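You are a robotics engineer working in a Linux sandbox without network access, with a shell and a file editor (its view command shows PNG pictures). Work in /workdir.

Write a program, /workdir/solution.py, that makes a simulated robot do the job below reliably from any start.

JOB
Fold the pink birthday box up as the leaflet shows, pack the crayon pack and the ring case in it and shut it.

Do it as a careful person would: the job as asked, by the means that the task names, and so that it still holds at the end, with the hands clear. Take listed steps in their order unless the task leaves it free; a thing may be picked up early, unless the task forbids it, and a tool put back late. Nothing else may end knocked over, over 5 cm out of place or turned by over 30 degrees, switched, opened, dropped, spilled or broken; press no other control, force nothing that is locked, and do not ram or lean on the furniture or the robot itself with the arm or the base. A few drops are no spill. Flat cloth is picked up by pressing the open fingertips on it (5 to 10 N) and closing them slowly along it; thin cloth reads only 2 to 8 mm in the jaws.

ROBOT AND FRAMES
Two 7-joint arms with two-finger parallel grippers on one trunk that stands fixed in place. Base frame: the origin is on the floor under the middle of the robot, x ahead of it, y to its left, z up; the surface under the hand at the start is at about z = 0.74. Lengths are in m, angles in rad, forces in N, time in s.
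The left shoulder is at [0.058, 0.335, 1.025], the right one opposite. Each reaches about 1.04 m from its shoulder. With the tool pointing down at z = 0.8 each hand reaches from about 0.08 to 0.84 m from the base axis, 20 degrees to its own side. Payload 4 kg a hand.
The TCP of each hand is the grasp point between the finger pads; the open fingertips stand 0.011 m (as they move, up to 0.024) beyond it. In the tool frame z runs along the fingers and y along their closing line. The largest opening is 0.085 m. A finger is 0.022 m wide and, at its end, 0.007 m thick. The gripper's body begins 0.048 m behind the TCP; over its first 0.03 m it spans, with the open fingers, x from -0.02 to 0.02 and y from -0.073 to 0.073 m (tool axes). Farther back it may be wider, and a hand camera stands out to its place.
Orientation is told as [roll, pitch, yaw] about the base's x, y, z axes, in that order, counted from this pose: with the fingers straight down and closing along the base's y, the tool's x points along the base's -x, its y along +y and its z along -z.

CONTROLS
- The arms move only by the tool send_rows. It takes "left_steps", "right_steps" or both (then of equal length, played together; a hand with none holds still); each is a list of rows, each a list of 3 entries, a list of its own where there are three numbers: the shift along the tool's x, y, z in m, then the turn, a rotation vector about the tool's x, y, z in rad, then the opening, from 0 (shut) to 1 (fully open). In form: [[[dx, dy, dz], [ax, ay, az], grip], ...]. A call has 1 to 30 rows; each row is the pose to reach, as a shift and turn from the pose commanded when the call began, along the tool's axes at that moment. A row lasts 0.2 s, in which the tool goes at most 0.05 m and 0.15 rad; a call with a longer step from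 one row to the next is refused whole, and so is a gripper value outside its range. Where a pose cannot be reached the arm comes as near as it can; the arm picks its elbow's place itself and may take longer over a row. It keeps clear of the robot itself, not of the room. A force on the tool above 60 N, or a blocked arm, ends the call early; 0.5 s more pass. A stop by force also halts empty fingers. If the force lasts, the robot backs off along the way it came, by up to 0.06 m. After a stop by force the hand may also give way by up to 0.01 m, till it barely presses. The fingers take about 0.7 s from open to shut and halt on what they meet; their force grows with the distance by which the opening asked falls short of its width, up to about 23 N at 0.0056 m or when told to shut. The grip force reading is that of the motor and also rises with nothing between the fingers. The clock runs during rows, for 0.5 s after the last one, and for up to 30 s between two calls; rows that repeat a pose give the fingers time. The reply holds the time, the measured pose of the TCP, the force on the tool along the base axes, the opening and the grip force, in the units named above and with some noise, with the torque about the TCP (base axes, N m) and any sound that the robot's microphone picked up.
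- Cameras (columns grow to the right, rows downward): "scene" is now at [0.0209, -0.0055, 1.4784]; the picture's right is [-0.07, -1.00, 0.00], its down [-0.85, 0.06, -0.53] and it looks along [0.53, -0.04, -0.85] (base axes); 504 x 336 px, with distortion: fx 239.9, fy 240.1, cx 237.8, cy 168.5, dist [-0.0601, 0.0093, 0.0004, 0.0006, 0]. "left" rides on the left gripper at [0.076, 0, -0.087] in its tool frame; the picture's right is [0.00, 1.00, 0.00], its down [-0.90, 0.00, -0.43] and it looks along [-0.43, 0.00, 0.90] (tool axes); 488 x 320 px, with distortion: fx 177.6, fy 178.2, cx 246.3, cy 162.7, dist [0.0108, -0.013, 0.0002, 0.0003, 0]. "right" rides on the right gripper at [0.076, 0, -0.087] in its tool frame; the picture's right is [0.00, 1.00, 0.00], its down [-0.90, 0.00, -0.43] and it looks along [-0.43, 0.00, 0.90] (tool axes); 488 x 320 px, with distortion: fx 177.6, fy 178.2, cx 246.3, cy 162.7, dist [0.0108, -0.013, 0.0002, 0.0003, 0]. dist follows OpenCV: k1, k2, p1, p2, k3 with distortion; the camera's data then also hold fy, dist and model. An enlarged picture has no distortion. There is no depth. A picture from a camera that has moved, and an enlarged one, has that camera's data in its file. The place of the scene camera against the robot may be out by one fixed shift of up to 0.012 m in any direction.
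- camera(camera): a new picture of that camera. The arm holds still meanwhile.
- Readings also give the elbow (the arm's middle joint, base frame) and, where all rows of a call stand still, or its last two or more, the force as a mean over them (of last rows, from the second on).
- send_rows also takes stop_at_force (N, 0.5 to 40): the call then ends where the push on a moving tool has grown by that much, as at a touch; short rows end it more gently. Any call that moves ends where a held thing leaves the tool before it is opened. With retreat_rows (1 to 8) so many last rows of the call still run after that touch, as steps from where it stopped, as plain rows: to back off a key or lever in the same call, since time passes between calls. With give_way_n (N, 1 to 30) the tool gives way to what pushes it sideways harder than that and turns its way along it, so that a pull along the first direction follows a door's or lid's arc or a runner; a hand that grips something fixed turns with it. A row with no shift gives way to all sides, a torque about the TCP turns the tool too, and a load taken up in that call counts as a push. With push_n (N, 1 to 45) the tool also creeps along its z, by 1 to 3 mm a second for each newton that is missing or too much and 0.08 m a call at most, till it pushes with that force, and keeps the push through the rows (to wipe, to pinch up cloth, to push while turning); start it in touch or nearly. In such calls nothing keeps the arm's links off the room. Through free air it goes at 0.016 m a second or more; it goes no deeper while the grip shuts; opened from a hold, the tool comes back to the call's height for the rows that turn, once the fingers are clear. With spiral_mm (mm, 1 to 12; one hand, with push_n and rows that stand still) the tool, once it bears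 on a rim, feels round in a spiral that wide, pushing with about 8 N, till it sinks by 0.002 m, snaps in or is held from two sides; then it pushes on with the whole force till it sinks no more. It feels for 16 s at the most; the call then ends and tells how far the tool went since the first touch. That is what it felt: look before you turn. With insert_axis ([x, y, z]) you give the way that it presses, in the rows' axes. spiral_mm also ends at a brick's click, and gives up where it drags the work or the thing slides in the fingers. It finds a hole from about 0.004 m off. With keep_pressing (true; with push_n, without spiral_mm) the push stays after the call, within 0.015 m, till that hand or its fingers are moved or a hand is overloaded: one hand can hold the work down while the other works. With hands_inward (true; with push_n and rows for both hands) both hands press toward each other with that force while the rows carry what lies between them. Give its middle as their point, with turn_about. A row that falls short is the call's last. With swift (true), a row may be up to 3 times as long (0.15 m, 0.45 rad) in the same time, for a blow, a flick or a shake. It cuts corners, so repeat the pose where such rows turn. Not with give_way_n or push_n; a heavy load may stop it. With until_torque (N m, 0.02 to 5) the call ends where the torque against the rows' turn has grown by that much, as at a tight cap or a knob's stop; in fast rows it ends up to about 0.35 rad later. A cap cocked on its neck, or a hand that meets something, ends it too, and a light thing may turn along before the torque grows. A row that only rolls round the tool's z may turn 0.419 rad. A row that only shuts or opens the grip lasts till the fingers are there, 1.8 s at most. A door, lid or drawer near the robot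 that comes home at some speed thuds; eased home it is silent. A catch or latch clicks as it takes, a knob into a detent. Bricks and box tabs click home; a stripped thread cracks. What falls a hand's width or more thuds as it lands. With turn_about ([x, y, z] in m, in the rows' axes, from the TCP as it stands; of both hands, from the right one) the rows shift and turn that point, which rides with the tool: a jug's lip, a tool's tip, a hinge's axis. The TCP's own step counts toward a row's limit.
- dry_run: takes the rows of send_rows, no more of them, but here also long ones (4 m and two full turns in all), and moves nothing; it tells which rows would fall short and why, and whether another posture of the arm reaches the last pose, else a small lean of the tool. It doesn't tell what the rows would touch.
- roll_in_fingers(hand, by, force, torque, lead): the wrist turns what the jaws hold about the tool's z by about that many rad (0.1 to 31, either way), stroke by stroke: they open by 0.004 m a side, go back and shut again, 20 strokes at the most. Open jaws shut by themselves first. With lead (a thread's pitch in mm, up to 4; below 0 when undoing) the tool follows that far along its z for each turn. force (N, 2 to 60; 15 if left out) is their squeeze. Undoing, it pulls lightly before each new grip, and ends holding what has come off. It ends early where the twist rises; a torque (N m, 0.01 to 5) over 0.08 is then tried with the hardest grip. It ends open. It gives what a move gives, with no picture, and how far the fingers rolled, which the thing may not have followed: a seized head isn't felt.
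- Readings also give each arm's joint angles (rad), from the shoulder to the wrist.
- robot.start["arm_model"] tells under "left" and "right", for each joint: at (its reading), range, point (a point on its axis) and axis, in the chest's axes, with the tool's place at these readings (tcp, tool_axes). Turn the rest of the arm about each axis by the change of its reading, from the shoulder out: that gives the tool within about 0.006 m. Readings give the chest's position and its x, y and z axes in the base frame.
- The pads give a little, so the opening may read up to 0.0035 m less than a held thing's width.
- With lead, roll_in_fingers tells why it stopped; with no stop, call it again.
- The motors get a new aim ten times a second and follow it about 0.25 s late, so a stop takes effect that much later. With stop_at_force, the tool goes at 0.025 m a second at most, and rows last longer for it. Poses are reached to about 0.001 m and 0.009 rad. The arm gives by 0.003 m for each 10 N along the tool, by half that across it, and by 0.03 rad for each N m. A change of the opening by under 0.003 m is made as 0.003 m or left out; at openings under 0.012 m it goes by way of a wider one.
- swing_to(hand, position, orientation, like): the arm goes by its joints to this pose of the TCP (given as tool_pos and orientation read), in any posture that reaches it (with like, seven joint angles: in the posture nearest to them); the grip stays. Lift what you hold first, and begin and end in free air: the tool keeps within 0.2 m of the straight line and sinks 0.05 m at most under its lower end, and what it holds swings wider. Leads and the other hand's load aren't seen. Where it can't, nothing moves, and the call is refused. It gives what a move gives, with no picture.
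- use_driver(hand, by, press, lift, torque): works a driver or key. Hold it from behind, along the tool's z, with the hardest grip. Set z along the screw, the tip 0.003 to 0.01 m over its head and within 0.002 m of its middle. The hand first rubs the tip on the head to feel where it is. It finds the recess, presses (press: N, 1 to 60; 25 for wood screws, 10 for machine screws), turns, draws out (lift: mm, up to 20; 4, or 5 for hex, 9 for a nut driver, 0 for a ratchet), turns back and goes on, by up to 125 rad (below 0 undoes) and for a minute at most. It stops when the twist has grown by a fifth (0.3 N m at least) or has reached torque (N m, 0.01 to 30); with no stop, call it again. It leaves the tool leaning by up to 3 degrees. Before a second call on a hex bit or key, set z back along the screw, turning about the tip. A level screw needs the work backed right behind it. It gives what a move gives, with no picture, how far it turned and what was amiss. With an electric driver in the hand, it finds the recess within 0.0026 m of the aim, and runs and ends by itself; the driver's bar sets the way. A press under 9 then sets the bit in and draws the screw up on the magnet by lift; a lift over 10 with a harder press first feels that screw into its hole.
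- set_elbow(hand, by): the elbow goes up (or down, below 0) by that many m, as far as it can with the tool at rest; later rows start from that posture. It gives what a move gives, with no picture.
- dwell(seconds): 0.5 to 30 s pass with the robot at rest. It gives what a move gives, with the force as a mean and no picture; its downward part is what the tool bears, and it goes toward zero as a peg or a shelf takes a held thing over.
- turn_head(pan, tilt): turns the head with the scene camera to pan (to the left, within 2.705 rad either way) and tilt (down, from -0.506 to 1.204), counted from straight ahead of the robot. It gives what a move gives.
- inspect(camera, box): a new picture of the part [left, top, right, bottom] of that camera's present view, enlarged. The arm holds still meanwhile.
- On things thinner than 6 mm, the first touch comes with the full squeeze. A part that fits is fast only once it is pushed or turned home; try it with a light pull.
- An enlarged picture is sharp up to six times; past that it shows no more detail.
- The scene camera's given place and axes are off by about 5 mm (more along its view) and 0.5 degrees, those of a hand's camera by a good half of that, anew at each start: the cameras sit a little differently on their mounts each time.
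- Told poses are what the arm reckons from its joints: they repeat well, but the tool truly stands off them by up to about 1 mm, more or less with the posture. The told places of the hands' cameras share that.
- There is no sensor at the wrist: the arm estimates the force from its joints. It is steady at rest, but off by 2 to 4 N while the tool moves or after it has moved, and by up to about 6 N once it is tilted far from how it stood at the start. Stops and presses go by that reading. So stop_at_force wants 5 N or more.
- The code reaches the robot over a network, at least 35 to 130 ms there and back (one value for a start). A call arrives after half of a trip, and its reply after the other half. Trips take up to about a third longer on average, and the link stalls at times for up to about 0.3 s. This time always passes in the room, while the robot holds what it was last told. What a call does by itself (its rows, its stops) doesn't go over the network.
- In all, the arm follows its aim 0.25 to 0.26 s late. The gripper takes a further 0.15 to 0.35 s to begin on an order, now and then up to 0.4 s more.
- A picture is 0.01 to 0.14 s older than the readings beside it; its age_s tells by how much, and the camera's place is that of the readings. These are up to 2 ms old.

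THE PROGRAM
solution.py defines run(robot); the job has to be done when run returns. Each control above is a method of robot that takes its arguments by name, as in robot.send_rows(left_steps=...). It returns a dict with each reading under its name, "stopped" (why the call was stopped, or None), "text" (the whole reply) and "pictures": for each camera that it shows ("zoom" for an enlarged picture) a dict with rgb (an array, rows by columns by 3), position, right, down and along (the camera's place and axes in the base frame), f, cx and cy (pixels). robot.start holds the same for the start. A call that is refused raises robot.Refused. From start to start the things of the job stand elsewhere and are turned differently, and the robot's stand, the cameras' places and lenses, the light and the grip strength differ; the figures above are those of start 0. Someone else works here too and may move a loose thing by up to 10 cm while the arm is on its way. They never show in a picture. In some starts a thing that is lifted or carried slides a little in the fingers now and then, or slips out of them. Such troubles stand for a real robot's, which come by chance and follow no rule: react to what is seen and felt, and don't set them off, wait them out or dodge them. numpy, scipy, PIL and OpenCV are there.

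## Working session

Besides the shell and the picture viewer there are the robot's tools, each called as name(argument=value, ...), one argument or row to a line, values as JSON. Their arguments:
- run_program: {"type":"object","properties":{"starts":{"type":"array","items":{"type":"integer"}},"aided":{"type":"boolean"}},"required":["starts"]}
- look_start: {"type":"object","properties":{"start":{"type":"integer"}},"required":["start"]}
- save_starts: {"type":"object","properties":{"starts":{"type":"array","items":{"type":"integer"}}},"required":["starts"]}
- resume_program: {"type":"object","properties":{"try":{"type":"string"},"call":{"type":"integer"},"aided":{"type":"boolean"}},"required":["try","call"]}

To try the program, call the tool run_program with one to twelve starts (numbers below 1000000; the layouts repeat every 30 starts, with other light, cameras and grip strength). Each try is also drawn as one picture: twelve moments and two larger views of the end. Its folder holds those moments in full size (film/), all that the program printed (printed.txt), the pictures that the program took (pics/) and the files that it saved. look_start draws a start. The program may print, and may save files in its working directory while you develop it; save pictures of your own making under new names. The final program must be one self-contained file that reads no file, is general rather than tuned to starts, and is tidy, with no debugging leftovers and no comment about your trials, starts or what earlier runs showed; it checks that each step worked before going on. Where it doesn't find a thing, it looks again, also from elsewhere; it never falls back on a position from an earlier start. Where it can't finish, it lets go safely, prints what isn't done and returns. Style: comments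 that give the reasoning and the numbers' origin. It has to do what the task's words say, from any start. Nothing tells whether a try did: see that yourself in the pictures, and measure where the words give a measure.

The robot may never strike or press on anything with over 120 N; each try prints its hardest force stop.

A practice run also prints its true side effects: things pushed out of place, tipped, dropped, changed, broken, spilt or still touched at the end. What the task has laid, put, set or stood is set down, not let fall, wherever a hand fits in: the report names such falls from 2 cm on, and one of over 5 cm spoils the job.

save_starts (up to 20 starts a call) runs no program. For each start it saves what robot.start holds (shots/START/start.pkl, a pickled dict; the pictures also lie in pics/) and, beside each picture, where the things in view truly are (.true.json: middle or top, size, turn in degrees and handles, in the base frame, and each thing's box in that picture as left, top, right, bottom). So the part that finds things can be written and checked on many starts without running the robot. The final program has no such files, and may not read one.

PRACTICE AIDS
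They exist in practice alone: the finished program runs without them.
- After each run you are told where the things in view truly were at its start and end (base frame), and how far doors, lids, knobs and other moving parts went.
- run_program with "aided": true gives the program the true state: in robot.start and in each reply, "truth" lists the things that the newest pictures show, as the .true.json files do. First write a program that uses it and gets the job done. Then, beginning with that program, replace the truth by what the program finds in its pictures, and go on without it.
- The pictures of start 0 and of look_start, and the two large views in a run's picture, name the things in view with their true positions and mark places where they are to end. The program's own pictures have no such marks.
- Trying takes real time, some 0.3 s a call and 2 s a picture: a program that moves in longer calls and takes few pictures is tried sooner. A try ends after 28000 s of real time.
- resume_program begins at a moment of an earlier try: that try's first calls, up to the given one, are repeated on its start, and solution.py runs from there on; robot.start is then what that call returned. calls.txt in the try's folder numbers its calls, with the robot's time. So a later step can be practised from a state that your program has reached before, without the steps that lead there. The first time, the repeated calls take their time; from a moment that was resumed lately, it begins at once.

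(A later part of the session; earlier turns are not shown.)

```bash
cd /workdir; cat src/p6_job.py
```

```text
# --------------------------------------------------------------------- the job

OVER = 70.0         # fingertips wait at this height, just over the walls, for a last look
PRESS = 12.0        # the arm gives nearly 2 N a mm, so this much overtravel holds with 20 N
BITE = 9.0          # overtravel against a cut edge: some 10 N, twice what the crease resists with
FRONT_X = 6.0       # the right hand works here, in the gap between the front ears
ELASTIC = 8.0       # a crease bent by less than this springs back wholly

# How the front and the lid stand when they hold, and when they have sprung back from there.
LOCKED = {"front wall": 90, "wall top": 79, "inner wall": 101}
SPRUNG_FRONT = {"front wall": 50, "wall top": 15, "inner wall": 55}
SHUT = {"back wall": 88, "lid": 92}
SPRUNG_LID = {"back wall": 51, "lid": 46}

# Where the things go, in the box frame, and the hand's yaws there. The pack lies across the
# floor's right half; the case is held front to back, so that no finger comes between them.
BERTHS = {"crayon pack": (25, 4, (90, 270)), "ring case": (-36, 3, (0, 180))}


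def box_pose(hand, x, y, z, across=False, lean=(0, 0), opening=0.0, finger=None, low=False):
    """A pose in the box frame.

    The fingers close along X with the camera toward the lid or, if `across`, along Y with the
    camera on the hand's own side. The point given is the middle of the fingertips; with
    `finger`, the inner edge of the tip on that side; with `low`, z is that of the lowest corner.
    """
    pose = vec(x, y, z, 270 - 90 * SIGN[hand] * across, *lean, opening)
    axes = tool_axes(pose)
    if finger is not None:
        pose[:3] -= axes[:, 1] * np.sign(axes[:2, 1] @ finger) * opening / 2
    if low:     # a fingertip is 22 wide and 7 thick
        pose[2] += 10 * abs(axes[2, 0]) + (opening / 2 + 7) * abs(axes[2, 1])
    return pose


def holding_pose(hand, x, y, z=2 * HALF_CARD, lean=20, back=0):
    """Shut fingers on the card, the wrist leaning out of the other hand's way."""
    return box_pose(hand, x, y, z, True, (SIGN[hand] * lean, back), low=True)


class Edge:
    """Poses of a hand at the free edge of a panel that hinges on the table."""

    def __init__(self, name, hand, where):
        _, self.out, outline = PANELS[name]
        self.hand = hand
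        self.length = np.ptp(outline @ self.out)
        self.hinge = self.out * (outline[0] @ self.out) + np.abs(self.out[::-1]) * where

    def finger(self, away, z, angle=0):
        """The outer fingertip so far from the crease.

        A slight lean keeps the inner finger off the card; as the panel goes over, it closes up.
        """
        lean, opening = np.interp(angle, (80, 130), (3.5, 20)), np.interp(angle, (65, 100), (FULL, 30))
        return box_pose(self.hand, *self.hinge + self.out * away, z, bool(self.out[1]), self.out * lean, opening, self.out)

    def behind(self, angle):
        """The fingertip on the panel's outer face. It rises with the edge, which would jam if it slid."""
        if angle >= 85:
            return self.finger(*(self.length - 11) * heading(angle) + HALF_CARD * vec(sin(angle), 1 - cos(angle)), angle)
        away = self.length * cos(angle) + HALF_CARD * sin(angle) - np.interp(angle, (30, 75), (4, 0))
        return self.finger(away, max(3, self.length * sin(angle) - 9.5), angle)

    def push(self, angle, end):
        """From beside a panel that stands at `angle`, under it and on to `end`."""
        angles = np.append(np.arange(max(18, angle - 15), end, 9), end)
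        return [shifted(self.behind(angles[0]), *7 * self.out)] + [self.behind(each) for each in angles]


def near_finger(y, z, opening, lean=0):
    """The right hand astride the front wall, between the tabs, by its outer fingertip."""
    return box_pose("right", FRONT_X, y, z, True, (0, -lean), opening, (0, -1))


def far_finger(y, z, opening, lean=0):
    return box_pose("right", FRONT_X, y, z, True, (0, -lean), opening, (0, 1))


def waits(pose, seconds):
    return [pose] * int(5 * seconds)


class Job:
    def __init__(self, robot):
        self.arms = Arms(robot)
        self.eyes = Eyes(self.arms)
        self.table = self.workplace = None
        self.loose = list(SIZES)
        # The share of a bend that a crease keeps differs from card to card. Too high a
        # first guess bends too little, which a second pass mends.
        self.kept = 0.8

    def steps(self):
        yield "finding the things", self.survey
        # The first side is raised where the blank lies, so it is the one nearer the robot.
        for hand in HANDS if self.eyes.state["yaw"] > -90 else HANDS[::-1]:
            yield f"raising the {hand} side", lambda: self.raise_panel(f"{hand} side", hand, 0, 90, 80)
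        for hand in HANDS:
            yield f"folding the {hand} ears in", lambda: self.fold_ears(hand)
        yield "standing the sides upright", self.square_sides
        yield "raising and locking the front wall", self.fold_front
        for hand in HANDS:
            yield f"raising the {hand} wing", lambda: self.raise_panel(f"{hand} wing", hand, 193, 97, 89)
        # The flap stays well short of square, so that its spring holds the lid shut.
        yield "raising the lid's flap", lambda: self.raise_panel("flap", "right", 25, 62, 53)
        for name in SIZES:
            yield f"packing the {name}", lambda: self.pack(name)
        yield "shutting the lid", self.shut_lid

    # ---- common means

    def angle(self, crease):
        return self.eyes.state[crease]

    def move(self, paths, **options):
        self.arms.move(paths, self.eyes.frame, **options)

    def approach(self, poses, over=OVER):
        """Bring the hands over these poses and check that nobody has moved the box meanwhile."""
        self.move({hand: [at_height(pose, max(over, CLEAR)), at_height(pose, over)] for hand, pose in poses.items()})
        self.eyes.confirm()

    def hold_and_reach(self, holder, hold, start, over=OVER):
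        """One hand presses the box down at `hold`; the other comes down to `start`."""
        worker = OTHER[holder]
        self.approach({holder: hold, worker: start}, over)
        self.move({holder: [shifted(hold, z=10)], worker: [shifted(start, z=12)]}, step=20)
        self.move({holder: [shifted(hold, z=-PRESS)], worker: [start] * 2}, step=7)

    def repeat(self, act, is_done, tries=4):
        """Act until a look with the hands clear shows the step done."""
        reason = "it did not take"
        for _ in range(tries):
            if is_done():
                return
            try:
                act()
            except Trouble as trouble:
                reason = str(trouble)
                print(f"Trying again: {reason}.")
            self.arms.withdraw()
        if not is_done():
            raise GiveUp(reason)

    def bend_for(self, rest, most):
        """How far to bend a crease for it to spring back to `rest`."""
        return min(rest / self.kept + ELASTIC, most)

    # ---- getting ready

    def survey(self):
        self.arms.call("turn_head", pan=0, tilt=HEAD_TILT)
        for hand in HANDS:
            self.arms.swing_to_rest(hand)
        self.eyes.calibrate()
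        places = {name: self.eyes.find(name) for name in SIZES}
        things = panel_corners(self.eyes.state) + [thing_corners(*each) for each in places.items()]
        self.table = table_map(self.eyes.scene, self.eyes.state, map_of(things))
        self.workplace = choose_workplace(self.eyes.state, places, self.table)

    def make_room(self):
        """Have no loose thing in the way, and the box at its workplace once it has a wall to take it by."""
        places, obstacles = {}, []

        def is_ready():
            for name in self.loose:
                place = self.eyes.spot(self.eyes.scene, name)
                places[name] = self.eyes.find(name) if place is None else place
            room = room_needed(self.eyes.state, self.workplace)
            obstacles[:] = [(name, cells_taken(room, places, name)) for name in places
                            if is_in_the_way(name, places[name], room)]
            is_there = (np.abs(self.eyes.frame - self.workplace) < (20, 20, 5)).all()
            return not obstacles and (is_there or not self.handle())

        def clear():
            if not obstacles:
                return self.shift_box()
            name, taken = obstacles[0]
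            _, grip, goal = parking(name, places[name], taken, self.table)
            if grip is None:
                raise GiveUp(f"there is no free place for the {name}")
            hand, yaw, lean = grip
            self.carry(name, places[name], grip, grip_pose(name, goal, yaw, lean))

        self.repeat(clear, lambda: self.eyes.measure() or is_ready(), tries=7)

    def handle(self):
        """The hand and its pose astride a wall that stands, above the things in the box; or None."""
        if self.angle("front wall") > 80:   # here the hand's camera keeps clear of a raised lid
            return "right", box_pose("right", 0, 3.4 - WALL_Y, 34, True, opening=36)
        hand = min(HANDS, key=lambda hand: abs(self.angle(f"{hand} side") - 90))
        s, angle = SIGN[hand], self.angle(f"{hand} side")
        if angle < 60:
            return None
        return hand, box_pose(hand, s * (SIDE_X + 33 * cos(angle)), 0, 34, lean=(s * (90 - angle), 0), opening=36)

    def shift_box(self):
        """Pinch a wall and slide the box to its workplace."""
        (hand, astride), start = self.handle(), self.eyes.frame
        pinch = opened(astride, 0)
        self.approach({hand: astride})
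        self.move({hand: [astride] + waits(pinch, 1)}, step=12)
        if not 1.2 < self.arms.width(hand) < 12:
            raise Trouble("the fingers did not close on the box's wall")
        self.arms.move({hand: [in_base(pinch, start + (self.workplace - start) * t) for t in np.linspace(0, 1, 8)]},
                       step=12, turn=4)
        self.eyes.state = posed(self.eyes.state, self.workplace)
        self.move({hand: waits(astride, 1)})

    def carry(self, name, place, grip, goal):
        """Take a thing, carry it just high enough and set it down with the hand at `goal`."""
        hand, yaw, lean = grip
        length, width, _, _ = SIZES[name]
        start = grip_pose(name, place, yaw, lean)
        self.arms.move({hand: [at_height(start, CLEAR), at_height(start, OVER)]})
        place = self.eyes.refind(name, place, hand)
        start = grip_pose(name, place, nearest(place[2], yaw, 90 if length == width else 180), lean)
        self.arms.move({hand: [at_height(start, 35), start]}, step=15)
        # Asking for 6 less than the width gives the full squeeze.
        start, goal = opened(start, width - 6), opened(goal, width - 6)
        self.arms.move({hand: waits(start, 1)})
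        if abs(self.arms.width(hand) - width) > 4:
            raise Trouble(f"the fingers did not close on the {name}")
        lift = RIM + 12 if self.angle("left side") > 20 else 20
        self.arms.move({hand: [shifted(start, z=lift), shifted(goal, z=lift), shifted(goal, z=8)]},
                       step=20, carrying=True)
        self.arms.move({hand: [shifted(goal, z=-1)]}, step=4, carrying=True)
        self.arms.move({hand: waits(opened(goal, width + 9), 0.8)})

    # ---- folding

    def raise_panel(self, name, hand, where, rest, least):
        """Fold a flat panel up at `where` along its crease, so that it stays at about `rest`."""
        bends = []

        def is_up():
            self.eyes.measure(*carried_by([name]))
            if bends and 0.4 < self.angle(name) / (bends[-1] - ELASTIC) < 0.9 and bends[-1] < 145:
                self.kept = self.angle(name) / (bends[-1] - ELASTIC)
            return self.angle(name) >= least or (bends and bends[-1] >= most and self.angle(name) > least - 15)

        def act():
            self.make_room()
            end = max([self.bend_for(rest, most)] + [min(bend + 8, most) for bend in bends])
            hold = holding_pose(OTHER[hand], -35 * SIGN[hand], FLAP_Y - 75 if name == "flap" else where)
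            self.bend_panel(name, hand, where, end, hold, BITE + len(bends))
            bends.append(end)

        # A side stops at 150, where its ears meet the floor.
        most = 158 if "side" in name else 178
        self.repeat(act, is_up)

    def bend_panel(self, name, hand, where, end, hold, bite):
        """While the other hand holds, lift a panel's edge, get behind it and push it over to `end`."""
        edge = Edge(name, hand, where)
        length = edge.length
        is_flat = self.angle(name) < 12
        push = edge.push(self.angle(name), end)
        # The fingertip is set on the table itself, to be sure that it is below the card's top.
        self.hold_and_reach(OTHER[hand], hold, edge.finger(length + 7, -1.2) if is_flat else push[0])
        if is_flat:
            # Pushed against the cut edge, the pad lifts it by friction; the crease then keeps a gap.
            # The card creeps away under the push, so the lift follows at once.
            self.move({hand: [edge.finger(length - bite, -1.2)] * 2
                       + [edge.finger(*(length - bite) * heading(a)) for a in (3, 8, 14, 20, 27, 35, 42, 42)]}, step=8)
            self.move({hand: [edge.finger(*(length + 2) * heading(30)), edge.finger(*(length + 7) * heading(15))]}, step=12)
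        self.move({hand: push + waits(push[-1], 3)}, step=10)
        back = [edge.behind(a) for a in np.arange(end - 15, self.kept * end - 25, -15)]
        self.move({hand: back + [shifted(back[-1], *7 * edge.out, 30)]}, step=20)

    def fold_ears(self, hand):
        ears = {f"{hand} front ear": -1, f"{hand} back ear": 1}
        bends = []

        def left_out():
            return [name for name in ears if self.angle(name) < (68 if bends and bends[-1] >= 165 else 80)]

        def are_in():
            self.eyes.measure(f"{hand} side", *ears)
            return not left_out()

        def act():
            self.make_room()
            end = max([self.bend_for(90, 165)] + [min(bend + 10, 165) for bend in bends])
            hold = holding_pose(OTHER[hand], -35 * SIGN[hand], 0)
            sweeps = [self.ear_sweep(hand, ears[name], self.angle(name), end) for name in left_out()]
            self.approach({OTHER[hand]: hold, hand: sweeps[0][0]})
            self.move({OTHER[hand]: [shifted(hold, z=10)]}, step=20)
            self.move({OTHER[hand]: [shifted(hold, z=-PRESS)]}, step=7)
            for sweep in sweeps:
                self.move({hand: [at_height(sweep[0], OVER), sweep[0]]}, step=25)
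                self.move({hand: sweep + [at_height(sweep[-1], OVER)]}, step=13)
            bends.append(end)

        self.repeat(act, are_in)

    def ear_sweep(self, hand, toward, angle, end):
        """Shut fingers go round the ear's upright crease, low down, where they tilt the side least."""
        s = SIGN[hand]

        def behind(a, gap=0):
            along, out = vec(-s * sin(a), toward * cos(a)), vec(s * cos(a), toward * sin(a))
            # The fingers' half width: 11 by 7 at the tips, 7.5 by 13 higher up.
            half = max(np.abs(out) @ (7, 11), np.abs(out) @ (13, 7.5))
            return box_pose(hand, *vec(s * (SIDE_X + 1), toward * EAR_Y) + 38 * along + (HALF_CARD + half + gap) * out, 17)

        first = max(0, angle - 15)
        return ([behind(first, 12 if first else 35)] + [behind(a) for a in np.arange(first, end, 12)]
                + waits(behind(end), 2.5) + [behind(a) for a in np.arange(end - 20, self.kept * end - 30, -15)])

    def square_sides(self):
        """Folding the ears pushes the sides out a little; both hands press them back at once."""
        def outside(hand, x):
            return box_pose(hand, SIGN[hand] * x, 0, 38, True, (SIGN[hand] * 4, 0))

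        def are_upright():
            self.eyes.measure(*(f"{hand} side" for hand in HANDS))
            return min(self.angle(f"{hand} side") for hand in HANDS) > (72 if pressed else 86)

        def act():
            self.make_room()
            self.approach({hand: outside(hand, 125) for hand in HANDS})
            self.move({hand: [outside(hand, 125)] for hand in HANDS}, step=15)
            self.move({hand: waits(outside(hand, SIDE_X + 11.5), 1.2) + [outside(hand, 110)] for hand in HANDS}, step=8)
            pressed.append(True)

        pressed = []
        self.repeat(act, are_upright)

    def fold_front(self):
        def is_locked():
            if self.arms.clicks > clicks:
                self.eyes.state.update(LOCKED)
                self.eyes.measure(*(f"{hand} side" for hand in HANDS))
                return True
            self.eyes.measure("front wall", "inner wall", outcomes=({}, SPRUNG_FRONT))
            return False

        def act():
            self.make_room()
            if self.angle("front wall") > 25:
                self.lock_front()
            elif self.angle("inner wall") > 18:
                self.raise_front()
            else:
                # Of the two creases at the wall top, the one that yields first takes nearly all
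                # the roll. Were it the outer one, the inner wall would jam on the floor.
                self.bend_panel("inner wall", "right", FRONT_X, 62, holding_pose("left", -60, -115, lean=30), BITE)

        clicks = self.arms.clicks
        self.repeat(act, is_locked, tries=8)

    def raise_front(self):
        """Pinch the inner wall, draw the front wall up by it and crease both so that they stay up."""
        def work(*poses, step=10):
            self.move({"right": poses}, step=step)

        push = Edge("inner wall", "right", FRONT_X).push(self.angle("inner wall"), 64)
        self.hold_and_reach("left", holding_pose("left", 0, 44, back=12), push[0])
        work(*push, near_finger(-137, 37, FULL, 3.5), near_finger(-126, 36, FULL, 3.5), step=8)
        work(*(near_finger(-126, 26, opening) for opening in np.linspace(FULL, 8, 14)), *waits(near_finger(-123.5, 26, 0), 1))
        if not 1.5 < self.arms.width("right") < 6:
            raise Trouble("the fingers did not close on the inner wall")
        work(*(near_finger(*inner_wall_point(a, 90 - a, 20), 0) for a in range(10, 91, 10)), *waits(near_finger(-63, 79, 0), 3))
        # The fingers open and the outer one tips the inner wall in over the ears.
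        work(*waits(near_finger(-63, 79, 12), 0.6),
             *(near_finger(*inner_wall_point(90, 5, 24, HALF_CARD), opening) for opening in (20, 28, 36, 44)))
        rolls = [near_finger(*inner_wall_point(90, roll, 30, HALF_CARD), 44) for roll in range(20, 121, 10)]
        work(*rolls, *waits(rolls[-1], 3), step=6)
        work(*(near_finger(*inner_wall_point(*angles, 30, HALF_CARD), 44)
               for angles in ((90, 90), (80, 70), (60, 60), (40, 50), (30, 40))), near_finger(-135, CLEAR, 44), step=15)

    def lock_front(self):
        """Roll the inner wall over the ears, squeeze it to the front wall and press its tabs home."""
        def work(*poses, step=10):
            self.move({"right": poses}, step=step)

        def back_of_far(wall, roll, along, lean):
            return far_finger(*inner_wall_point(wall, roll, along, HALF_CARD) - 7 * heading(lean), 36, lean)

        hold = holding_pose("left", 0, 44, back=12)
        self.hold_and_reach("left", hold, far_finger(-137, 70, 36), 120)
        # The inner finger rolls it over, while the lean keeps the outer one outside the front wall.
        work(*(back_of_far(*each) for each in ((50, 65, 26, 4), (70, 70, 26, 12), (85, 80, 26, 20), (90, 90, 30, 20))), step=6)
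        for roll, opening, lean in ((90, 32, 15), (105, 32, 12), (120, 31, 8), (135, 28, 4),
                                    (150, 22, 0), (165, 16, 0), (178, 10, 0)):
            work(*waits(far_finger(*inner_wall_point(90, roll, 26, HALF_CARD, 0.5), opening, lean), 0.6))
        pinch = far_finger(-63.1, 26.6, 0)
        work(*waits(pinch, 0.6))
        # Three layers of card are 9 thick.
        if self.arms.width("right") > 15:
            self.move({"right": waits(opened(pinch, 40), 1)})
            raise Trouble("the inner wall did not come round")
        # The tabs reach their slots only when the wall's top is pressed down with some 30 N.
        top = holding_pose("left", -60, -62, RIM, 30)
        self.move({"left": [at_height(hold, 25), at_height(hold, 90), shifted(top, z=30), shifted(top, z=10)]}, step=20)
        self.move({"left": [shifted(top, z=-9)]}, step=4)
        clicks = self.arms.clicks
        for opening, deeper in ((6, 0), (9.3, 0), (9.3, 6), (0, 10), (0, 16)):
            work(*waits(opened(shifted(pinch, z=-deeper), opening), 0.6), step=4)
            if self.arms.clicks >= clicks + 2:
                break
        self.move({"left": [shifted(top, z=20)], "right": waits(opened(pinch, 40), 1)}, step=10)

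    # ---- packing

    def pack(self, name):
        x, y, yaws = BERTHS[name]
        found = []

        def is_in():
            self.eyes.measure()
            found[:] = [self.eyes.find(name)]
            corners = (thing_corners(name, found[0])[:, :2] - self.eyes.frame[:2]) @ planar(self.eyes.frame[2])
            return (np.abs(corners) < (SIDE_X, WALL_Y)).all()

        def act():
            frame = self.eyes.frame
            berth = vec(*frame[:2] + planar(frame[2]) @ (x, y), 0, 2 * HALF_CARD)
            for _, hand, yaw, lean in grips(name, found[0], self.table):
                for goal in sorted((grip_pose(name, berth, frame[2] + each, lean) for each in yaws),
                                   key=lambda goal: abs(goal[YAW] - 180 + 30 * SIGN[hand])):
                    if within_reach(hand, goal):
                        return self.carry(name, found[0], (hand, yaw, lean), goal)
            raise GiveUp(f"the {name} is out of reach")

        self.repeat(act, is_in)
        self.loose.remove(name)

    # ---- shutting

    def shut_lid(self):
        def lid_angle():
            return self.angle("back wall") + self.angle("lid")

        def is_shut():
            self.eyes.measure("back wall", "lid", outcomes=({}, SPRUNG_LID, SHUT))
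            return self.angle("back wall") > 80 and lid_angle() > 173

        def act():
            if lid_angle() > 155:   # only a flap that is tucked in holds the lid this low
                return self.press_lid()
            self.make_room()
            self.raise_lid()
            self.tuck_flap()
            self.press_lid()

        self.repeat(act, is_shut)

    def raise_lid(self):
        """Bring the back wall upright and the lid most of the way over, wings between the sides."""
        def on_wing(wall, opening, above=20):
            return box_pose("right", WING_X, *lid_point(wall, 0, 75, -above), lean=(0, 15 - wall), opening=opening)

        def behind(point, lean, x, aside=15):
            """The narrow side of the shut fingers against this point."""
            return box_pose("right", x, *point + 11 * heading(-lean), lean=(aside, lean))

        corner = holding_pose("left", -70, -65, RIM, 30)
        is_flat = self.angle("back wall") < 15
        start = on_wing(0, 36) if is_flat else behind(vec(248, 32), 18, 0)
        self.approach({"left": corner, "right": start}, CLEAR)
        self.move({"left": [shifted(corner, z=12)], "right": [shifted(start, z=35)]}, step=20)
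        self.move({"left": [shifted(corner, z=-8)], "right": [start]}, step=9)
        if is_flat:
            # Lifted by a wing, the back wall keeps a bend that lets the fingers in under the lid.
            self.move({"right": waits(on_wing(0, 0), 1)})
            if not 1.2 < self.arms.width("right") < 6:
                raise Trouble("the fingers did not close on the wing")
            self.move({"right": [on_wing(a, 0) for a in range(3, 64, 6)] + waits(on_wing(63, 0), 2)}, step=15)
            self.move({"right": [on_wing(a, 0) for a in (56, 48, 40, 34)] + waits(on_wing(34, 36), 0.8)
                       + [on_wing(34, 36, 70)]}, step=15)
            self.move({"right": [behind(vec(190, 160), 0, 40), behind(vec(250, 140), 10, 0), behind(vec(245, 38), 18, 0)]})
        # The push moves down toward the crease, so that the wall rises before the lid turns:
        # else the wings would jam on the back ears. It keeps in line with the holding hand.
        path = [behind(lid_point(wall, lid, LID + HALF_CARD) - 30 * heading(90 - lean), lean, 0)
                for wall, lid, lean in ((30, 3, 20), (43, 5, 22))]
        path += [behind(lid_point(wall, lid, along), lean, x, 15 if wall < 80 else 8)
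                 for wall, lid, along, lean, x in ((55, 7, 94, 25, -15), (64, 10, 75, 25, -30), (73, 10, 50, 25, -50),
                                                   (83, 10, 35, 25, -50), (90, 15, 32, 25, -50), (90, 30, 32, 22, -50),
                                                   (90, 45, 32, 18, -50), (90, 60, 32, 15, -50))]
        self.move({"right": path}, step=7, turn=4)

    def tuck_flap(self):
        """The right hand holds box and lid at the lid's crease; the left one guides the flap in."""
        def on_crease(lid, along=8, deeper=0):
            """The flat of the fingertips on the lid; leaning them turns it."""
            return shifted(box_pose("right", -50, *lid_point(90, lid, along), lean=(0, 90 - lid)), z=-deeper)

        def guide(y, z):
            return box_pose("left", -30, y - 11, z)

        def behind_flap(angle):
            y, z = lid_point(90, 62, LID, 0) + FLAP * heading(152 + angle)
            return guide(y - HALF_CARD, max(z - 10, RIM + 4))

        self.move({"right": [on_crease(62, 20, -1), on_crease(62)]}, step=5)
        self.move({"right": [on_crease(62, deeper=12)]}, step=4)
        first = self.angle("flap")
        self.move({"left": [holding_pose("left", -70, -65, RIM + 8, 30), box_pose("left", -75, -120, 80, True, (-20, 0)),
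                            shifted(behind_flap(first), y=-20)]}, step=15)
        self.move({"left": [behind_flap(a) for a in np.linspace(first, 101, 7)]}, step=4)
        # The flap's edge slides down the guide and in behind the inner wall, whose face is at -58.
        self.move({"right": [on_crease(lid, deeper=15) for lid in (66, 70, 74, 78)], "left": [guide(-56, RIM + 4)]},
                  step=3, turn=1)
        self.move({"left": [guide(-80, RIM + 8), guide(-80, CLEAR)]}, step=15)

    def press_lid(self):
        """Press the lid's front down flush, and stay a while for the creases to settle."""
        top = holding_pose("left", -15, -32, RIM, 15, -15)
        self.move({"left": [at_height(top, CLEAR), shifted(top, z=30)]}, step=15)
        self.move({"left": waits(shifted(top, z=-4), 3)}, step=3)
        self.move({"left": [shifted(top, z=20)]}, step=5)


def run(robot):
    job = Job(robot)
    steps = job.steps()
    for what, step in steps:
        try:
            step()
        except (GiveUp, Trouble) as failure:
            print(f"Not done: {', '.join([what] + [later for later, _ in steps])}. Reason: {failure}.")
            try:
                job.arms.withdraw()
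            except Trouble as trouble:
                print(f"The hands could not be drawn back: {trouble}.")
            return
    print("The box is folded, packed and shut.")
```

```bash
cd /workdir; cat src/p3_arms.py src/p4_eyes.py src/p5_plan.py src/dev.py
```

```text
# ------------------------------------------------------------------------ arms

# A pose is seven numbers: the middle of the fingertips (x, y, height over the table), the
# hand's yaw, how far its wrist leans toward x and toward y, and the opening. A frame is
# an x, y and yaw on the table. At yaw 180 the hand's camera is on the side of +x.
YAW, LEAN, OPENING = 3, slice(4, 6), 6
BASE = vec(0, 0, 0)
FULL = 85.0                         # largest opening
DOWN = np.diag([-1.0, 1.0, -1.0])   # the tool's axes at orientation zero
CLEAR = 110.0                       # fingertips at this height pass over the open box
ARM_POSTURE = [-0.43, 0.66, -0.95, 1.64, 0.62, 1.1, -0.8]   # elbow up, last joint mid-range


def finger_length(opening):
    """How far the fingertips stand beyond the TCP: 11 when open, 24 when shut, on an arc."""
    return np.sqrt(57.5 ** 2 - (opening / 2 - 5.6) ** 2) - 33


def tool_axes(pose):
    return rotation(-pose[5], pose[4], 0) @ rotation(0, 0, pose[YAW]) @ DOWN


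def tool_point(pose):
    return pose[:3] + (0, 0, TABLE) - tool_axes(pose)[:, 2] * finger_length(pose[OPENING])


def in_base(pose, frame):
    turn = planar(frame[2])
    return vec(*(frame[:2] + turn @ pose[:2]), pose[2], pose[YAW] + frame[2], *(turn @ pose[LEAN]), pose[OPENING])


def shifted(pose, x=0.0, y=0.0, z=0.0):
    return pose + (x, y, z, 0, 0, 0, 0)


def at_height(pose, z):
    return shifted(pose, z=z - pose[2])


def opened(pose, opening):
    return vec(*pose[:OPENING], opening)


def rest_pose(hand):
    """Beside the work and out of the scene camera's way."""
    return vec(400, -SIGN[hand] * 370, 150, 180, 0, 0, 0)


def within_reach(hand, pose):
    """The wrist is 310 behind the TCP; the elbow lets it be 265 to 715 from the shoulder.

    The last joint's range gives the range of yaws. Both are taken with a margin,
    and the hand keeps off the side where the other one rests.
    """
    wrist = tool_point(pose) - 310 * tool_axes(pose)[:, 2]
    span = np.linalg.norm(wrist - (58, -SIGN[hand] * 335, 1025))
    return 295 < span < 690 and 20 < pose[YAW] < 270 and SIGN[hand] * pose[1] < 170


def rows_between(start, poses, step, turn):
    """Poses along the path, at most `step` mm and `turn` degrees apart."""
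    rows = []
    for pose in poses:
        change = pose - start
        way = max(np.linalg.norm(change[:3]), 1.05 * np.linalg.norm(tool_point(pose) - tool_point(start)))
        count = int(np.ceil(max(1, way / step, np.linalg.norm(change[3:6]) / turn, abs(change[OPENING]) / 20)))
        rows += [start + change * (i + 1) / count for i in range(count)]
        start = pose
    return rows


class Arms:
    """Moves the hands along paths of poses and keeps the pose last commanded."""

    def __init__(self, robot):
        self.robot = robot
        self.reading = robot.start
        self.clicks = 0
        self.pose = {hand: vec(0, 0, 0, 0, 0, 0, min(self.width(hand), FULL)) for hand in HANDS}
        self.pose = {hand: self.measured(hand) for hand in HANDS}

    def call(self, control, **arguments):
        try:
            reply = getattr(self.robot, control)(**arguments)
        except self.robot.Refused as refusal:
            raise Trouble(f"{control} was refused: {refusal}") from None
        self.reading = {**self.reading, **reply}
        self.clicks += str(reply.get("heard")).count("click")
        return reply

    def width(self, hand):
        return 1000 * self.reading[f"{hand}_width"]

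    def push(self, hand):
        """The force with which the hand presses down."""
        return self.reading[f"{hand}_contact_force"][2]

    def measured(self, hand):
        """The pose as read, with the opening as commanded."""
        last = self.pose[hand]
        axes = Rotation.from_euler("xyz", self.reading[f"{hand}_orientation"]).as_matrix() @ DOWN
        tips = 1000 * np.array(self.reading[f"{hand}_tool_pos"]) + axes[:, 2] * finger_length(last[OPENING])
        lean = -np.degrees(axes[:2, 2] / np.sinc(np.arccos(min(-axes[2, 2], 1)) / np.pi))
        turned = rotation(lean[1], -lean[0], 0) @ axes @ DOWN
        yaw = nearest(np.degrees(np.arctan2(turned[1, 0], turned[0, 0])), last[YAW])
        return vec(*tips - (0, 0, TABLE), yaw, *lean, last[OPENING])

    def swing_to_rest(self, hand):
        pose = opened(rest_pose(hand), self.pose[hand][OPENING])
        self.call("swing_to", hand=hand, position=(tool_point(pose) / 1000).tolist(), like=ARM_POSTURE,
                  orientation=Rotation.from_matrix(tool_axes(pose) @ DOWN).as_euler("xyz").tolist())
        self.pose[hand] = pose

    def steps(self, hand, rows):
        point, axes = tool_point(self.pose[hand]), tool_axes(self.pose[hand])
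        return [[(axes.T @ (tool_point(row) - point) / 1000).tolist(),
                 Rotation.from_matrix(axes.T @ tool_axes(row)).as_rotvec().tolist(),
                 float(np.clip(row[OPENING] / FULL, 0, 1))] for row in rows]

    def move(self, paths, frame=BASE, step=35.0, turn=7.5, carrying=False):
        """Play the hands' paths together; a row of at most `step` mm lasts 0.2 s."""
        rows = {hand: rows_between(self.pose[hand], [in_base(pose, frame) for pose in path], step, turn)
                for hand, path in paths.items()}
        for _ in range(20):
            count = max(map(len, rows.values()))
            if not count:
                return
            rows = {hand: path + path[-1:] * (count - len(path)) for hand, path in rows.items()}
            reply = self.call("send_rows", **{f"{hand}_steps": self.steps(hand, path[:30])
                                              for hand, path in rows.items()})
            short = any("approached" in key for key in reply)
            if not reply["stopped"] and not short:
                self.pose.update({hand: path[:30][-1] for hand, path in rows.items()})
                rows = {hand: path[30:] for hand, path in rows.items()}
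                continue
            # After a stop or a row that fell short, both hands go on from where they stand.
            rows = {hand: rows.get(hand, [self.pose[hand]] * count) for hand in HANDS}
            self.pose = {hand: self.measured(hand) for hand in HANDS}
            if short or carrying or "held thing" not in reply["stopped"]:
                raise Trouble(reply["stopped"] or "a pose was out of reach")
            # Card that slides off a finger reads as a lost load, and is no reason to end a fold.
            done = int(re.search(r"row (\d+)", reply["stopped"]).group(1)) - 1
            lead = {}
            for hand, path in rows.items():
                self.pose[hand][OPENING] = path[done][OPENING]
                self.pose[hand] = self.measured(hand)
                lead[hand] = rows_between(self.pose[hand], [path[done]], 8, turn)
            count = max(map(len, lead.values()))
            rows = {hand: lead[hand] + lead[hand][-1:] * (count - len(lead[hand])) + path[done + 1:]
                    for hand, path in rows.items()}
        raise Trouble("the arms were stopped again and again")

    def withdraw(self):
        """Let go, rise straight up and go to rest."""
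        holding = {hand: [opened(pose, min(self.width(hand) + 20, FULL))] * 4
                   for hand, pose in self.pose.items() if self.width(hand) > pose[OPENING] + 2}
        if holding:
            self.move(holding)
        self.move({hand: [at_height(pose, max(pose[2], CLEAR))] for hand, pose in self.pose.items()})
        self.move({hand: [rest_pose(hand)] for hand in HANDS}, step=45)
# ------------------------------------------------------------------------ eyes

HEAD_TILT = 1.03        # rad; centres the scene camera on the near half of the table


class Eyes:
    """Keeps the state of the box and of the cameras' mounts up to date from pictures."""

    def __init__(self, arms):
        self.arms = arms
        self.state = {"x": 500.0, "y": 0.0, "yaw": -90.0, **dict.fromkeys(CREASES, 0.0)}
        self.tints = {}
        self.scene = None

    @property
    def frame(self):
        return vec(self.state["x"], self.state["y"], self.state["yaw"])

    def view(self, camera):
        picture = self.arms.call("camera", camera=camera)["pictures"][camera]
        view = View(picture, camera, self.tints.get(camera))
        self.tints[camera] = view.tint
        return view

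    def look(self):
        """The scene with the hands at rest."""
        self.scene = self.view("scene")
        return self.scene

    def close_up(self, points):
        """An enlarged view of these points and what lies round them."""
        pixels = self.scene.project(points, self.state)
        middle = (pixels.min(axis=0) + pixels.max(axis=0)) / 2
        half = np.maximum(np.ptp(pixels, axis=0) / 2 + 8, 30)
        box = np.clip([middle - half, middle + half], 0, self.scene.pink.shape[::-1])
        picture = self.arms.call("inspect", camera="scene", box=box.ravel().tolist())["pictures"]["zoom"]
        return View(picture, "scene", self.scene.tint)

    def survey(self, hand, x, y, yaws):
        """Views from a hand, held high over a spot or as near to it as it reaches."""
        x, y = np.clip(x, 350, 560), SIGN[hand] * min(SIGN[hand] * y, 45)
        views = []
        for yaw in yaws:
            self.arms.move({hand: [vec(x, y, 180, yaw, 0, 0, 0)]}, step=45)
            self.arms.move({hand: [self.arms.pose[hand]]})
            views.append(self.view(hand))
        self.arms.withdraw()
        return views

    def views(self):
        """The scene camera's view and, for as long as more are asked for, views from elsewhere."""
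        yield self.look()
        for hand in HANDS:
            yield from self.survey(hand, 480, -SIGN[hand] * 170, (250, 70))
        for pan in (0.6, -0.6):
            self.arms.call("turn_head", pan=pan, tilt=HEAD_TILT)
            view = self.look()
            self.arms.call("turn_head", pan=0, tilt=HEAD_TILT)
            ahead = self.look()
            yield from (view, ahead)

    def find_box(self, outcomes=({},)):
        # The flat blank may point any way; a shut box looks the same from behind, but turns little.
        yaws = range(-270, 90, 4) if self.state["back wall"] < 15 else self.state["yaw"] + np.arange(-44, 45, 4)
        for view in self.views():
            guesses = [locate_box(view, {**self.state, **outcome}, yaws) for outcome in outcomes]
            state, (share,) = max((fit_box([view], guess, POSE_SPREADS, (12, 8, 5, 3, 3)) for guess in guesses),
                                  key=lambda fit: fit[1])
            if share > 0.3:
                self.state = state
                return
        raise GiveUp("the box is nowhere to be seen")

    def calibrate(self):
        """Find the flat blank, and with it the errors of the cameras' mounts."""
        for _ in range(3):
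            self.find_box()
            before = self.frame
            # The blank's length lies along the pictures' width, as far as the wrists turn.
            middle, yaw = before[:2] + 55 * heading(before[2] + 90), np.clip(before[2] + 180, 25, 85)
            views = [view for hand in HANDS for view in self.survey(hand, *middle, (yaw + 180, yaw))]
            self.find_box()
            if np.abs(self.frame - before).max() < 3:
                state = calibrate(views + [self.close_up(np.vstack(panel_corners(self.state)))], self.state)
                if state:
                    self.state = state
                    return
        raise GiveUp("the cameras do not agree on where the blank lies")

    def measure(self, *creases, outcomes=({},)):
        """Update the box's pose and these creases; seek the box anew if it is not where it was."""
        def fit():
            extremes = [{**self.state, **dict.fromkeys(creases, angle)} for angle in (0, 90)] + [self.state]
            view = self.close_up(np.vstack([np.vstack(panel_corners(state)) for state in extremes]))
            return fit_creases(view, self.state, creases, outcomes)

        self.look()
        state, share = fit()
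        if share < 0.5:     # a true fit shows 0.65 or more of its borders, a false one under 0.3
            self.find_box(outcomes)
            state, share = fit()
        self.state = state

    def confirm(self):
        """With the hands over the box: they can only hide pink, so new pink shows that it was moved."""
        before, now = self.scene, self.view("scene")
        is_lit = now.logs[..., 0] > np.median(now.logs[..., 0]) - 0.7    # black has no sure colour
        is_new = (now.pink > 0.7) & (cv2.dilate(before.pink, np.ones((3, 3))) < 0.35) & is_lit
        near = distance_to(map_of(panel_corners(self.state))) < 50
        area = now.from_above(is_new.astype(np.float32), self.state)[near].sum() * CELL ** 2
        print("new pink", round(area), file=TR)
        if area > 300:
            raise Trouble("the box is not where it was")

    def spot(self, view, name):
        """The place of a thing in this view, or None."""
        found = find_thing(view, name, self.state)
        if found and map_of(panel_corners(self.state))[cell_at(found[0])]:
            found = find_thing(view, name, self.state, 2 * HALF_CARD)
        return found[0] if found and found[1] < 3.5 else None

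    def find(self, name):
        for view in self.views():
            place = self.spot(view, name)
            if place is not None:
                return place
        raise GiveUp(f"the {name} is nowhere to be seen")

    def refind(self, name, place, hand):
        """With the hand over a thing: its exact place, which must be near the known one."""
        for look in (lambda: self.view(hand), lambda: self.close_up(thing_corners(name, place))):
            found = self.spot(look(), name)
            if found is not None and np.linalg.norm(found[:2] - place[:2]) < 25:
                return found
        raise Trouble(f"the {name} is not where it was")
# -------------------------------------------------------------------- planning

# The box is worked on with its lid pointing 28 degrees to the robot's right. There both
# hands reach every panel, and the right hand gets behind the raised lid.
WORK_YAW = -118.0
WORK_SPOTS = [(x, y) for x in (400, 420, 440) for y in (10, -15, 35, 60)]


def room_needed(state, goal):
    """The cells that the box sweeps on its way to `goal`, and that folding takes there."""
    start = vec(state["x"], state["y"], state["yaw"])
    way = [panel_corners(posed(state, start + (goal - start) * t)) for t in np.linspace(0, 1, 8)]
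    swept = [np.vstack(pair) for one, following in zip(way, way[1:]) for pair in zip(one, following)]
    flat = panel_corners(posed(dict.fromkeys(CREASES, 0.0), goal))
    # A finger that goes under a panel's edge comes down outside it.
    fingers = np.array([(-148, 0), (148, 0), (-135, 193), (135, 193), (0, 298), (0, -188)])
    return map_of(swept + flat + [goal[:2] + fingers @ planar(goal[2]).T, start[:2] + fingers[:2] @ planar(start[2]).T])


def is_in_the_way(name, place, room):
    return distance_to(room)[map_of([thing_corners(name, place)])].min(initial=np.inf) < 14


def grip_pose(name, place, yaw, lean):
    """The pads hold the lower part of the thing; a lean about their axis keeps them flat on it."""
    return vec(*place[:2], place[3] + SIZES[name][2] / 3, yaw % 360, *lean * heading(yaw), FULL - 3)


def grips(name, place, table):
    """Cost, hand, yaw and lean of the grips that take a thing across its width, the plainest first."""
    length, width, _, _ = SIZES[name]
    off_table = distance_to(table)
    found = []
    for hand in HANDS:
        for yaw in place[2] + np.arange(0, 360, 90 if length == width else 180):
            for lean in (0, 12, -12, 24, -24):
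                pose = grip_pose(name, place, yaw, lean)
                if within_reach(hand, pose):
                    # The camera stands out 100 from the fingers; what is not table may be in its way.
                    risk = off_table[cell_at(place[:2] - 100 * heading(yaw))]
                    cost = 3 * abs(lean) + risk + 0.1 * abs(pose[YAW] - 160) + 0.1 * SIGN[hand] * place[1]
                    found.append((cost, hand, pose[YAW], lean))
    return sorted(found)


def parking(name, place, taken, table):
    """Cost, grip and place for setting a thing aside: near by, well on the table and not far back."""
    radius = np.hypot(*SIZES[name][:2]) / 2
    inset = distance_to(~table)
    free = (distance_to(taken) > radius + 22) & (inset > 42)
    costs = (0.3 * np.linalg.norm(MAP_SPOTS - place[:2], axis=2) + 2 * np.maximum(75 - inset, 0)
             + np.maximum(MAP_SPOTS[..., 0] - 600, 0))
    order = np.argsort(costs[free])[:3000:5]
    options = [(np.inf, None, None)]
    for effort, hand, yaw, lean in grips(name, place, table):
        for cost, spot in zip(costs[free][order], MAP_SPOTS[free][order]):
            goal = vec(*spot, place[2], 0)
            if effort + cost > options[-1][0]:
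                break
            if all(within_reach(hand, grip_pose(name, goal, yaw, each)) for each in (lean, 0)):
                options.append((effort + cost, (hand, yaw, lean), goal))
                break
    return options[-1]


def cells_taken(room, places, but):
    return room | map_of([thing_corners(name, place) for name, place in places.items() if name != but])


def choose_workplace(state, places, table):
    """The pose for the box that has most table under it and needs fewest things moved."""
    off_table = distance_to(table) > 8
    costs = {}
    for spot in WORK_SPOTS:
        goal = vec(*spot, WORK_YAW)
        corners = dict(zip(PANELS, panel_corners(posed(state, goal))))
        # Stiff creases carry the front panels over the table's edge; the rest is pressed on.
        cost = np.linalg.norm(goal[:2] - WORK_SPOTS[0]) + sum(
            (map_of([corners[name]]) & off_table).sum() * (0.03 if "front" in name or name in ROLL else 2)
            for name in PANELS)
        room = room_needed(state, goal)
        for name, place in places.items():
            if is_in_the_way(name, place, room):
                cost += 20 + min(parking(name, place, cells_taken(room, places, name), table)[0], 1000) / 2
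        costs[spot] = cost
    return vec(*min(costs, key=costs.get), WORK_YAW)


# ================================================================= development harness
import pickle, time, traceback
np.set_printoptions(precision=1, suppress=True, linewidth=220)
DEV = dict(n=0, T={}, seen={}, k=0)
TR = open("trace.txt", "w", buffering=1)
def short(k): return "".join(w[0] for w in k.split())
def tname(n): return n.replace("pink birthday box", "").replace("lid wing", "wing").replace("lid flap", "flap").strip() or "box"
def take(rep):
    for t in rep.get("truth") or []: DEV["T"][tname(t["name"])] = dict(t, n=DEV["n"])
def true_frame():
    b = DEV["T"].get("box")
    return None if b is None else vec(b["centre"][0] * 1000, b["centre"][1] * 1000, b["yaw"])
_call = Arms.call
def call(self, control, **kw):
    DEV["n"] += 1
    rep = _call(self, control, **kw); take(rep)
    job = DEV["job"]; fr = job.eyes.frame; B = rotation(0, 0, fr[2]); out = []
    if control == "send_rows":
        for h in HANDS:
            if f"{h}_steps" in kw or abs(self.push(h)) > 6:
                p = self.measured(h); f = B.T @ vec(*self.reading[f"{h}_contact_force"])
                out.append("%s %s F%s w%.1f" % (h[0], np.round(B.T @ (p[:3] - (*fr[:2], 0))), np.round(f), self.width(h)))
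    for k, t in DEV["T"].items():
        if t["n"] != DEV["n"]: continue
        if "now" in t and k in PANELS:
            if abs(t["now"] - DEV["seen"].get(k, 0)) > 1.9: out.append("%s=%.0f" % (short(k), t["now"])); DEV["seen"][k] = t["now"]
        elif k in ("box", "crayon pack", "ring case") and "centre" in t:
            v = vec(*vec(*t["centre"]) * 1000, t["yaw"], t.get("tilt", 0)); old = DEV["seen"].get(k)
            if old is None or np.abs(v - old).max() > 1.9: out.append("%s@%s" % (short(k), np.round(v))); DEV["seen"][k] = v
    extra = {k: v for k, v in rep.items() if (k == "stopped" and v) or k == "heard" or "approached" in k}
    print(DEV["n"], "%.0f" % rep.get("t", 0), "" if control == "send_rows" else control, *out, str(extra)[:200] if extra else "", file=TR)
    if extra and list(extra) != ["heard"] or "thud" in str(extra): print("  !", DEV["n"], str(extra)[:130])
    return rep
Arms.call = call
def dump(tag, *data):
    DEV["k"] += 1
    pickle.dump((data, {k: t for k, t in DEV["T"].items()}, DEV["n"]), open("%s_%03d.pkl" % (tag, DEV["n"]), "wb"))
def vdata(v): return dict(camera=v.camera, tint=v.tint, picture=dict(rgb=v.rgb, position=v.centre / 1000, right=v.axes[0], down=v.axes[1], along=v.axes[2], f=v.focal[0], fy=v.focal[1], cx=v.middle[0], cy=v.middle[1], dist=v.dist))
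_fc = fit_creases
def fit_creases(view, state, creases, outcomes):
    new, share = _fc(view, state, creases, outcomes)
    dump("fit", vdata(view), state, list(creases), outcomes); tf = true_frame()
    msg = "share %.2f " % share + " ".join("%s=%.0f" % (short(k), new[k]) for k in creases)
    if tf is not None and DEV["T"]["box"]["n"] == DEV["n"]:
        e = vec(new["x"], new["y"], new["yaw"]) - tf
        errs = {short(k): round(new[k] - DEV["T"][k]["now"]) for k in CREASES if k in DEV["T"] and DEV["T"][k]["n"] == DEV["n"] and abs(new[k] - DEV["T"][k]["now"]) > 4}
        msg += " err %s %s" % (e, errs or "")
        if np.abs(e).max() > 3 or any(abs(v) > 15 and k not in ("wt", "iw", "f") for k, v in errs.items()): print("  ? fit", DEV["n"], msg)
    print("    fit", msg, file=TR)
    return new, share
_ft = find_thing
def find_thing(view, name, state, base=0.0):
    r = _ft(view, name, state, base); t = DEV["T"].get(name)
    if not base: dump("thing" + name[0], vdata(view), state, name)
    msg = "%s %s %s" % (view.camera, name, r and (np.round(r[0]), round(r[1], 1)))
    if r and t: msg += " err %s" % vec(*r[0][:2] - vec(*t["centre"][:2]) * 1000, nearest(r[0][2] - t["yaw"], 0, 180 if name[0] == "c" else 90))
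    print("    thing", msg, file=TR)
    return r
_cal = calibrate
def calibrate(views, state):
    dump("cal", [vdata(v) for v in views], state)
    r = _cal(views, state); tf = true_frame()
    print("cal", r and tf is not None and vec(r["x"], r["y"], r["yaw"]) - tf)
    return r
def run(robot):
    job = DEV["job"] = Job(robot); take(robot.start); first = 0; saved = {}
    if RESUME:
        saved = pickle.load(open("/workdir/runs/%s/state.pkl" % RESUME[0], "rb"))
        first, job.arms.pose, d, e = saved[RESUME[1]]; job.__dict__.update(d); job.eyes.__dict__.update(e); DEV["n"] = RESUME[1]
        job.eyes.look()
    for i, (what, step) in enumerate(job.steps()):
        if i < first: continue
        if i >= LAST: break
        saved[DEV["n"]] = pickle.loads(pickle.dumps((i, job.arms.pose, {k: v for k, v in job.__dict__.items() if k not in ("arms", "eyes")}, dict(state=job.eyes.state, tints=job.eyes.tints))))
        pickle.dump(saved, open("state.pkl", "wb")); n = DEV["n"]
        print("==", i, what, file=TR)
        try: step()
        except Exception as e:
            print("FAILED", n, what, repr(e))
            if not isinstance(e, (GiveUp, Trouble)): print(traceback.format_exc()[-700:])
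            break
        A = {k: t["now"] for k, t in DEV["T"].items() if "now" in t and k in PANELS}; old = DEV.get("A", {})
        print(n, what.split(" the ")[-1], *("%s=%.0f" % (short(k), v) for k, v in A.items() if abs(v - old.get(k, 0)) > 2.5), "k%.2f" % job.kept if job.kept != DEV.get("kept") else "", end=" | ")
        DEV["A"] = A; DEV["kept"] = job.kept
    print("t=%.0f" % job.arms.reading["t"], DEV["n"])
```

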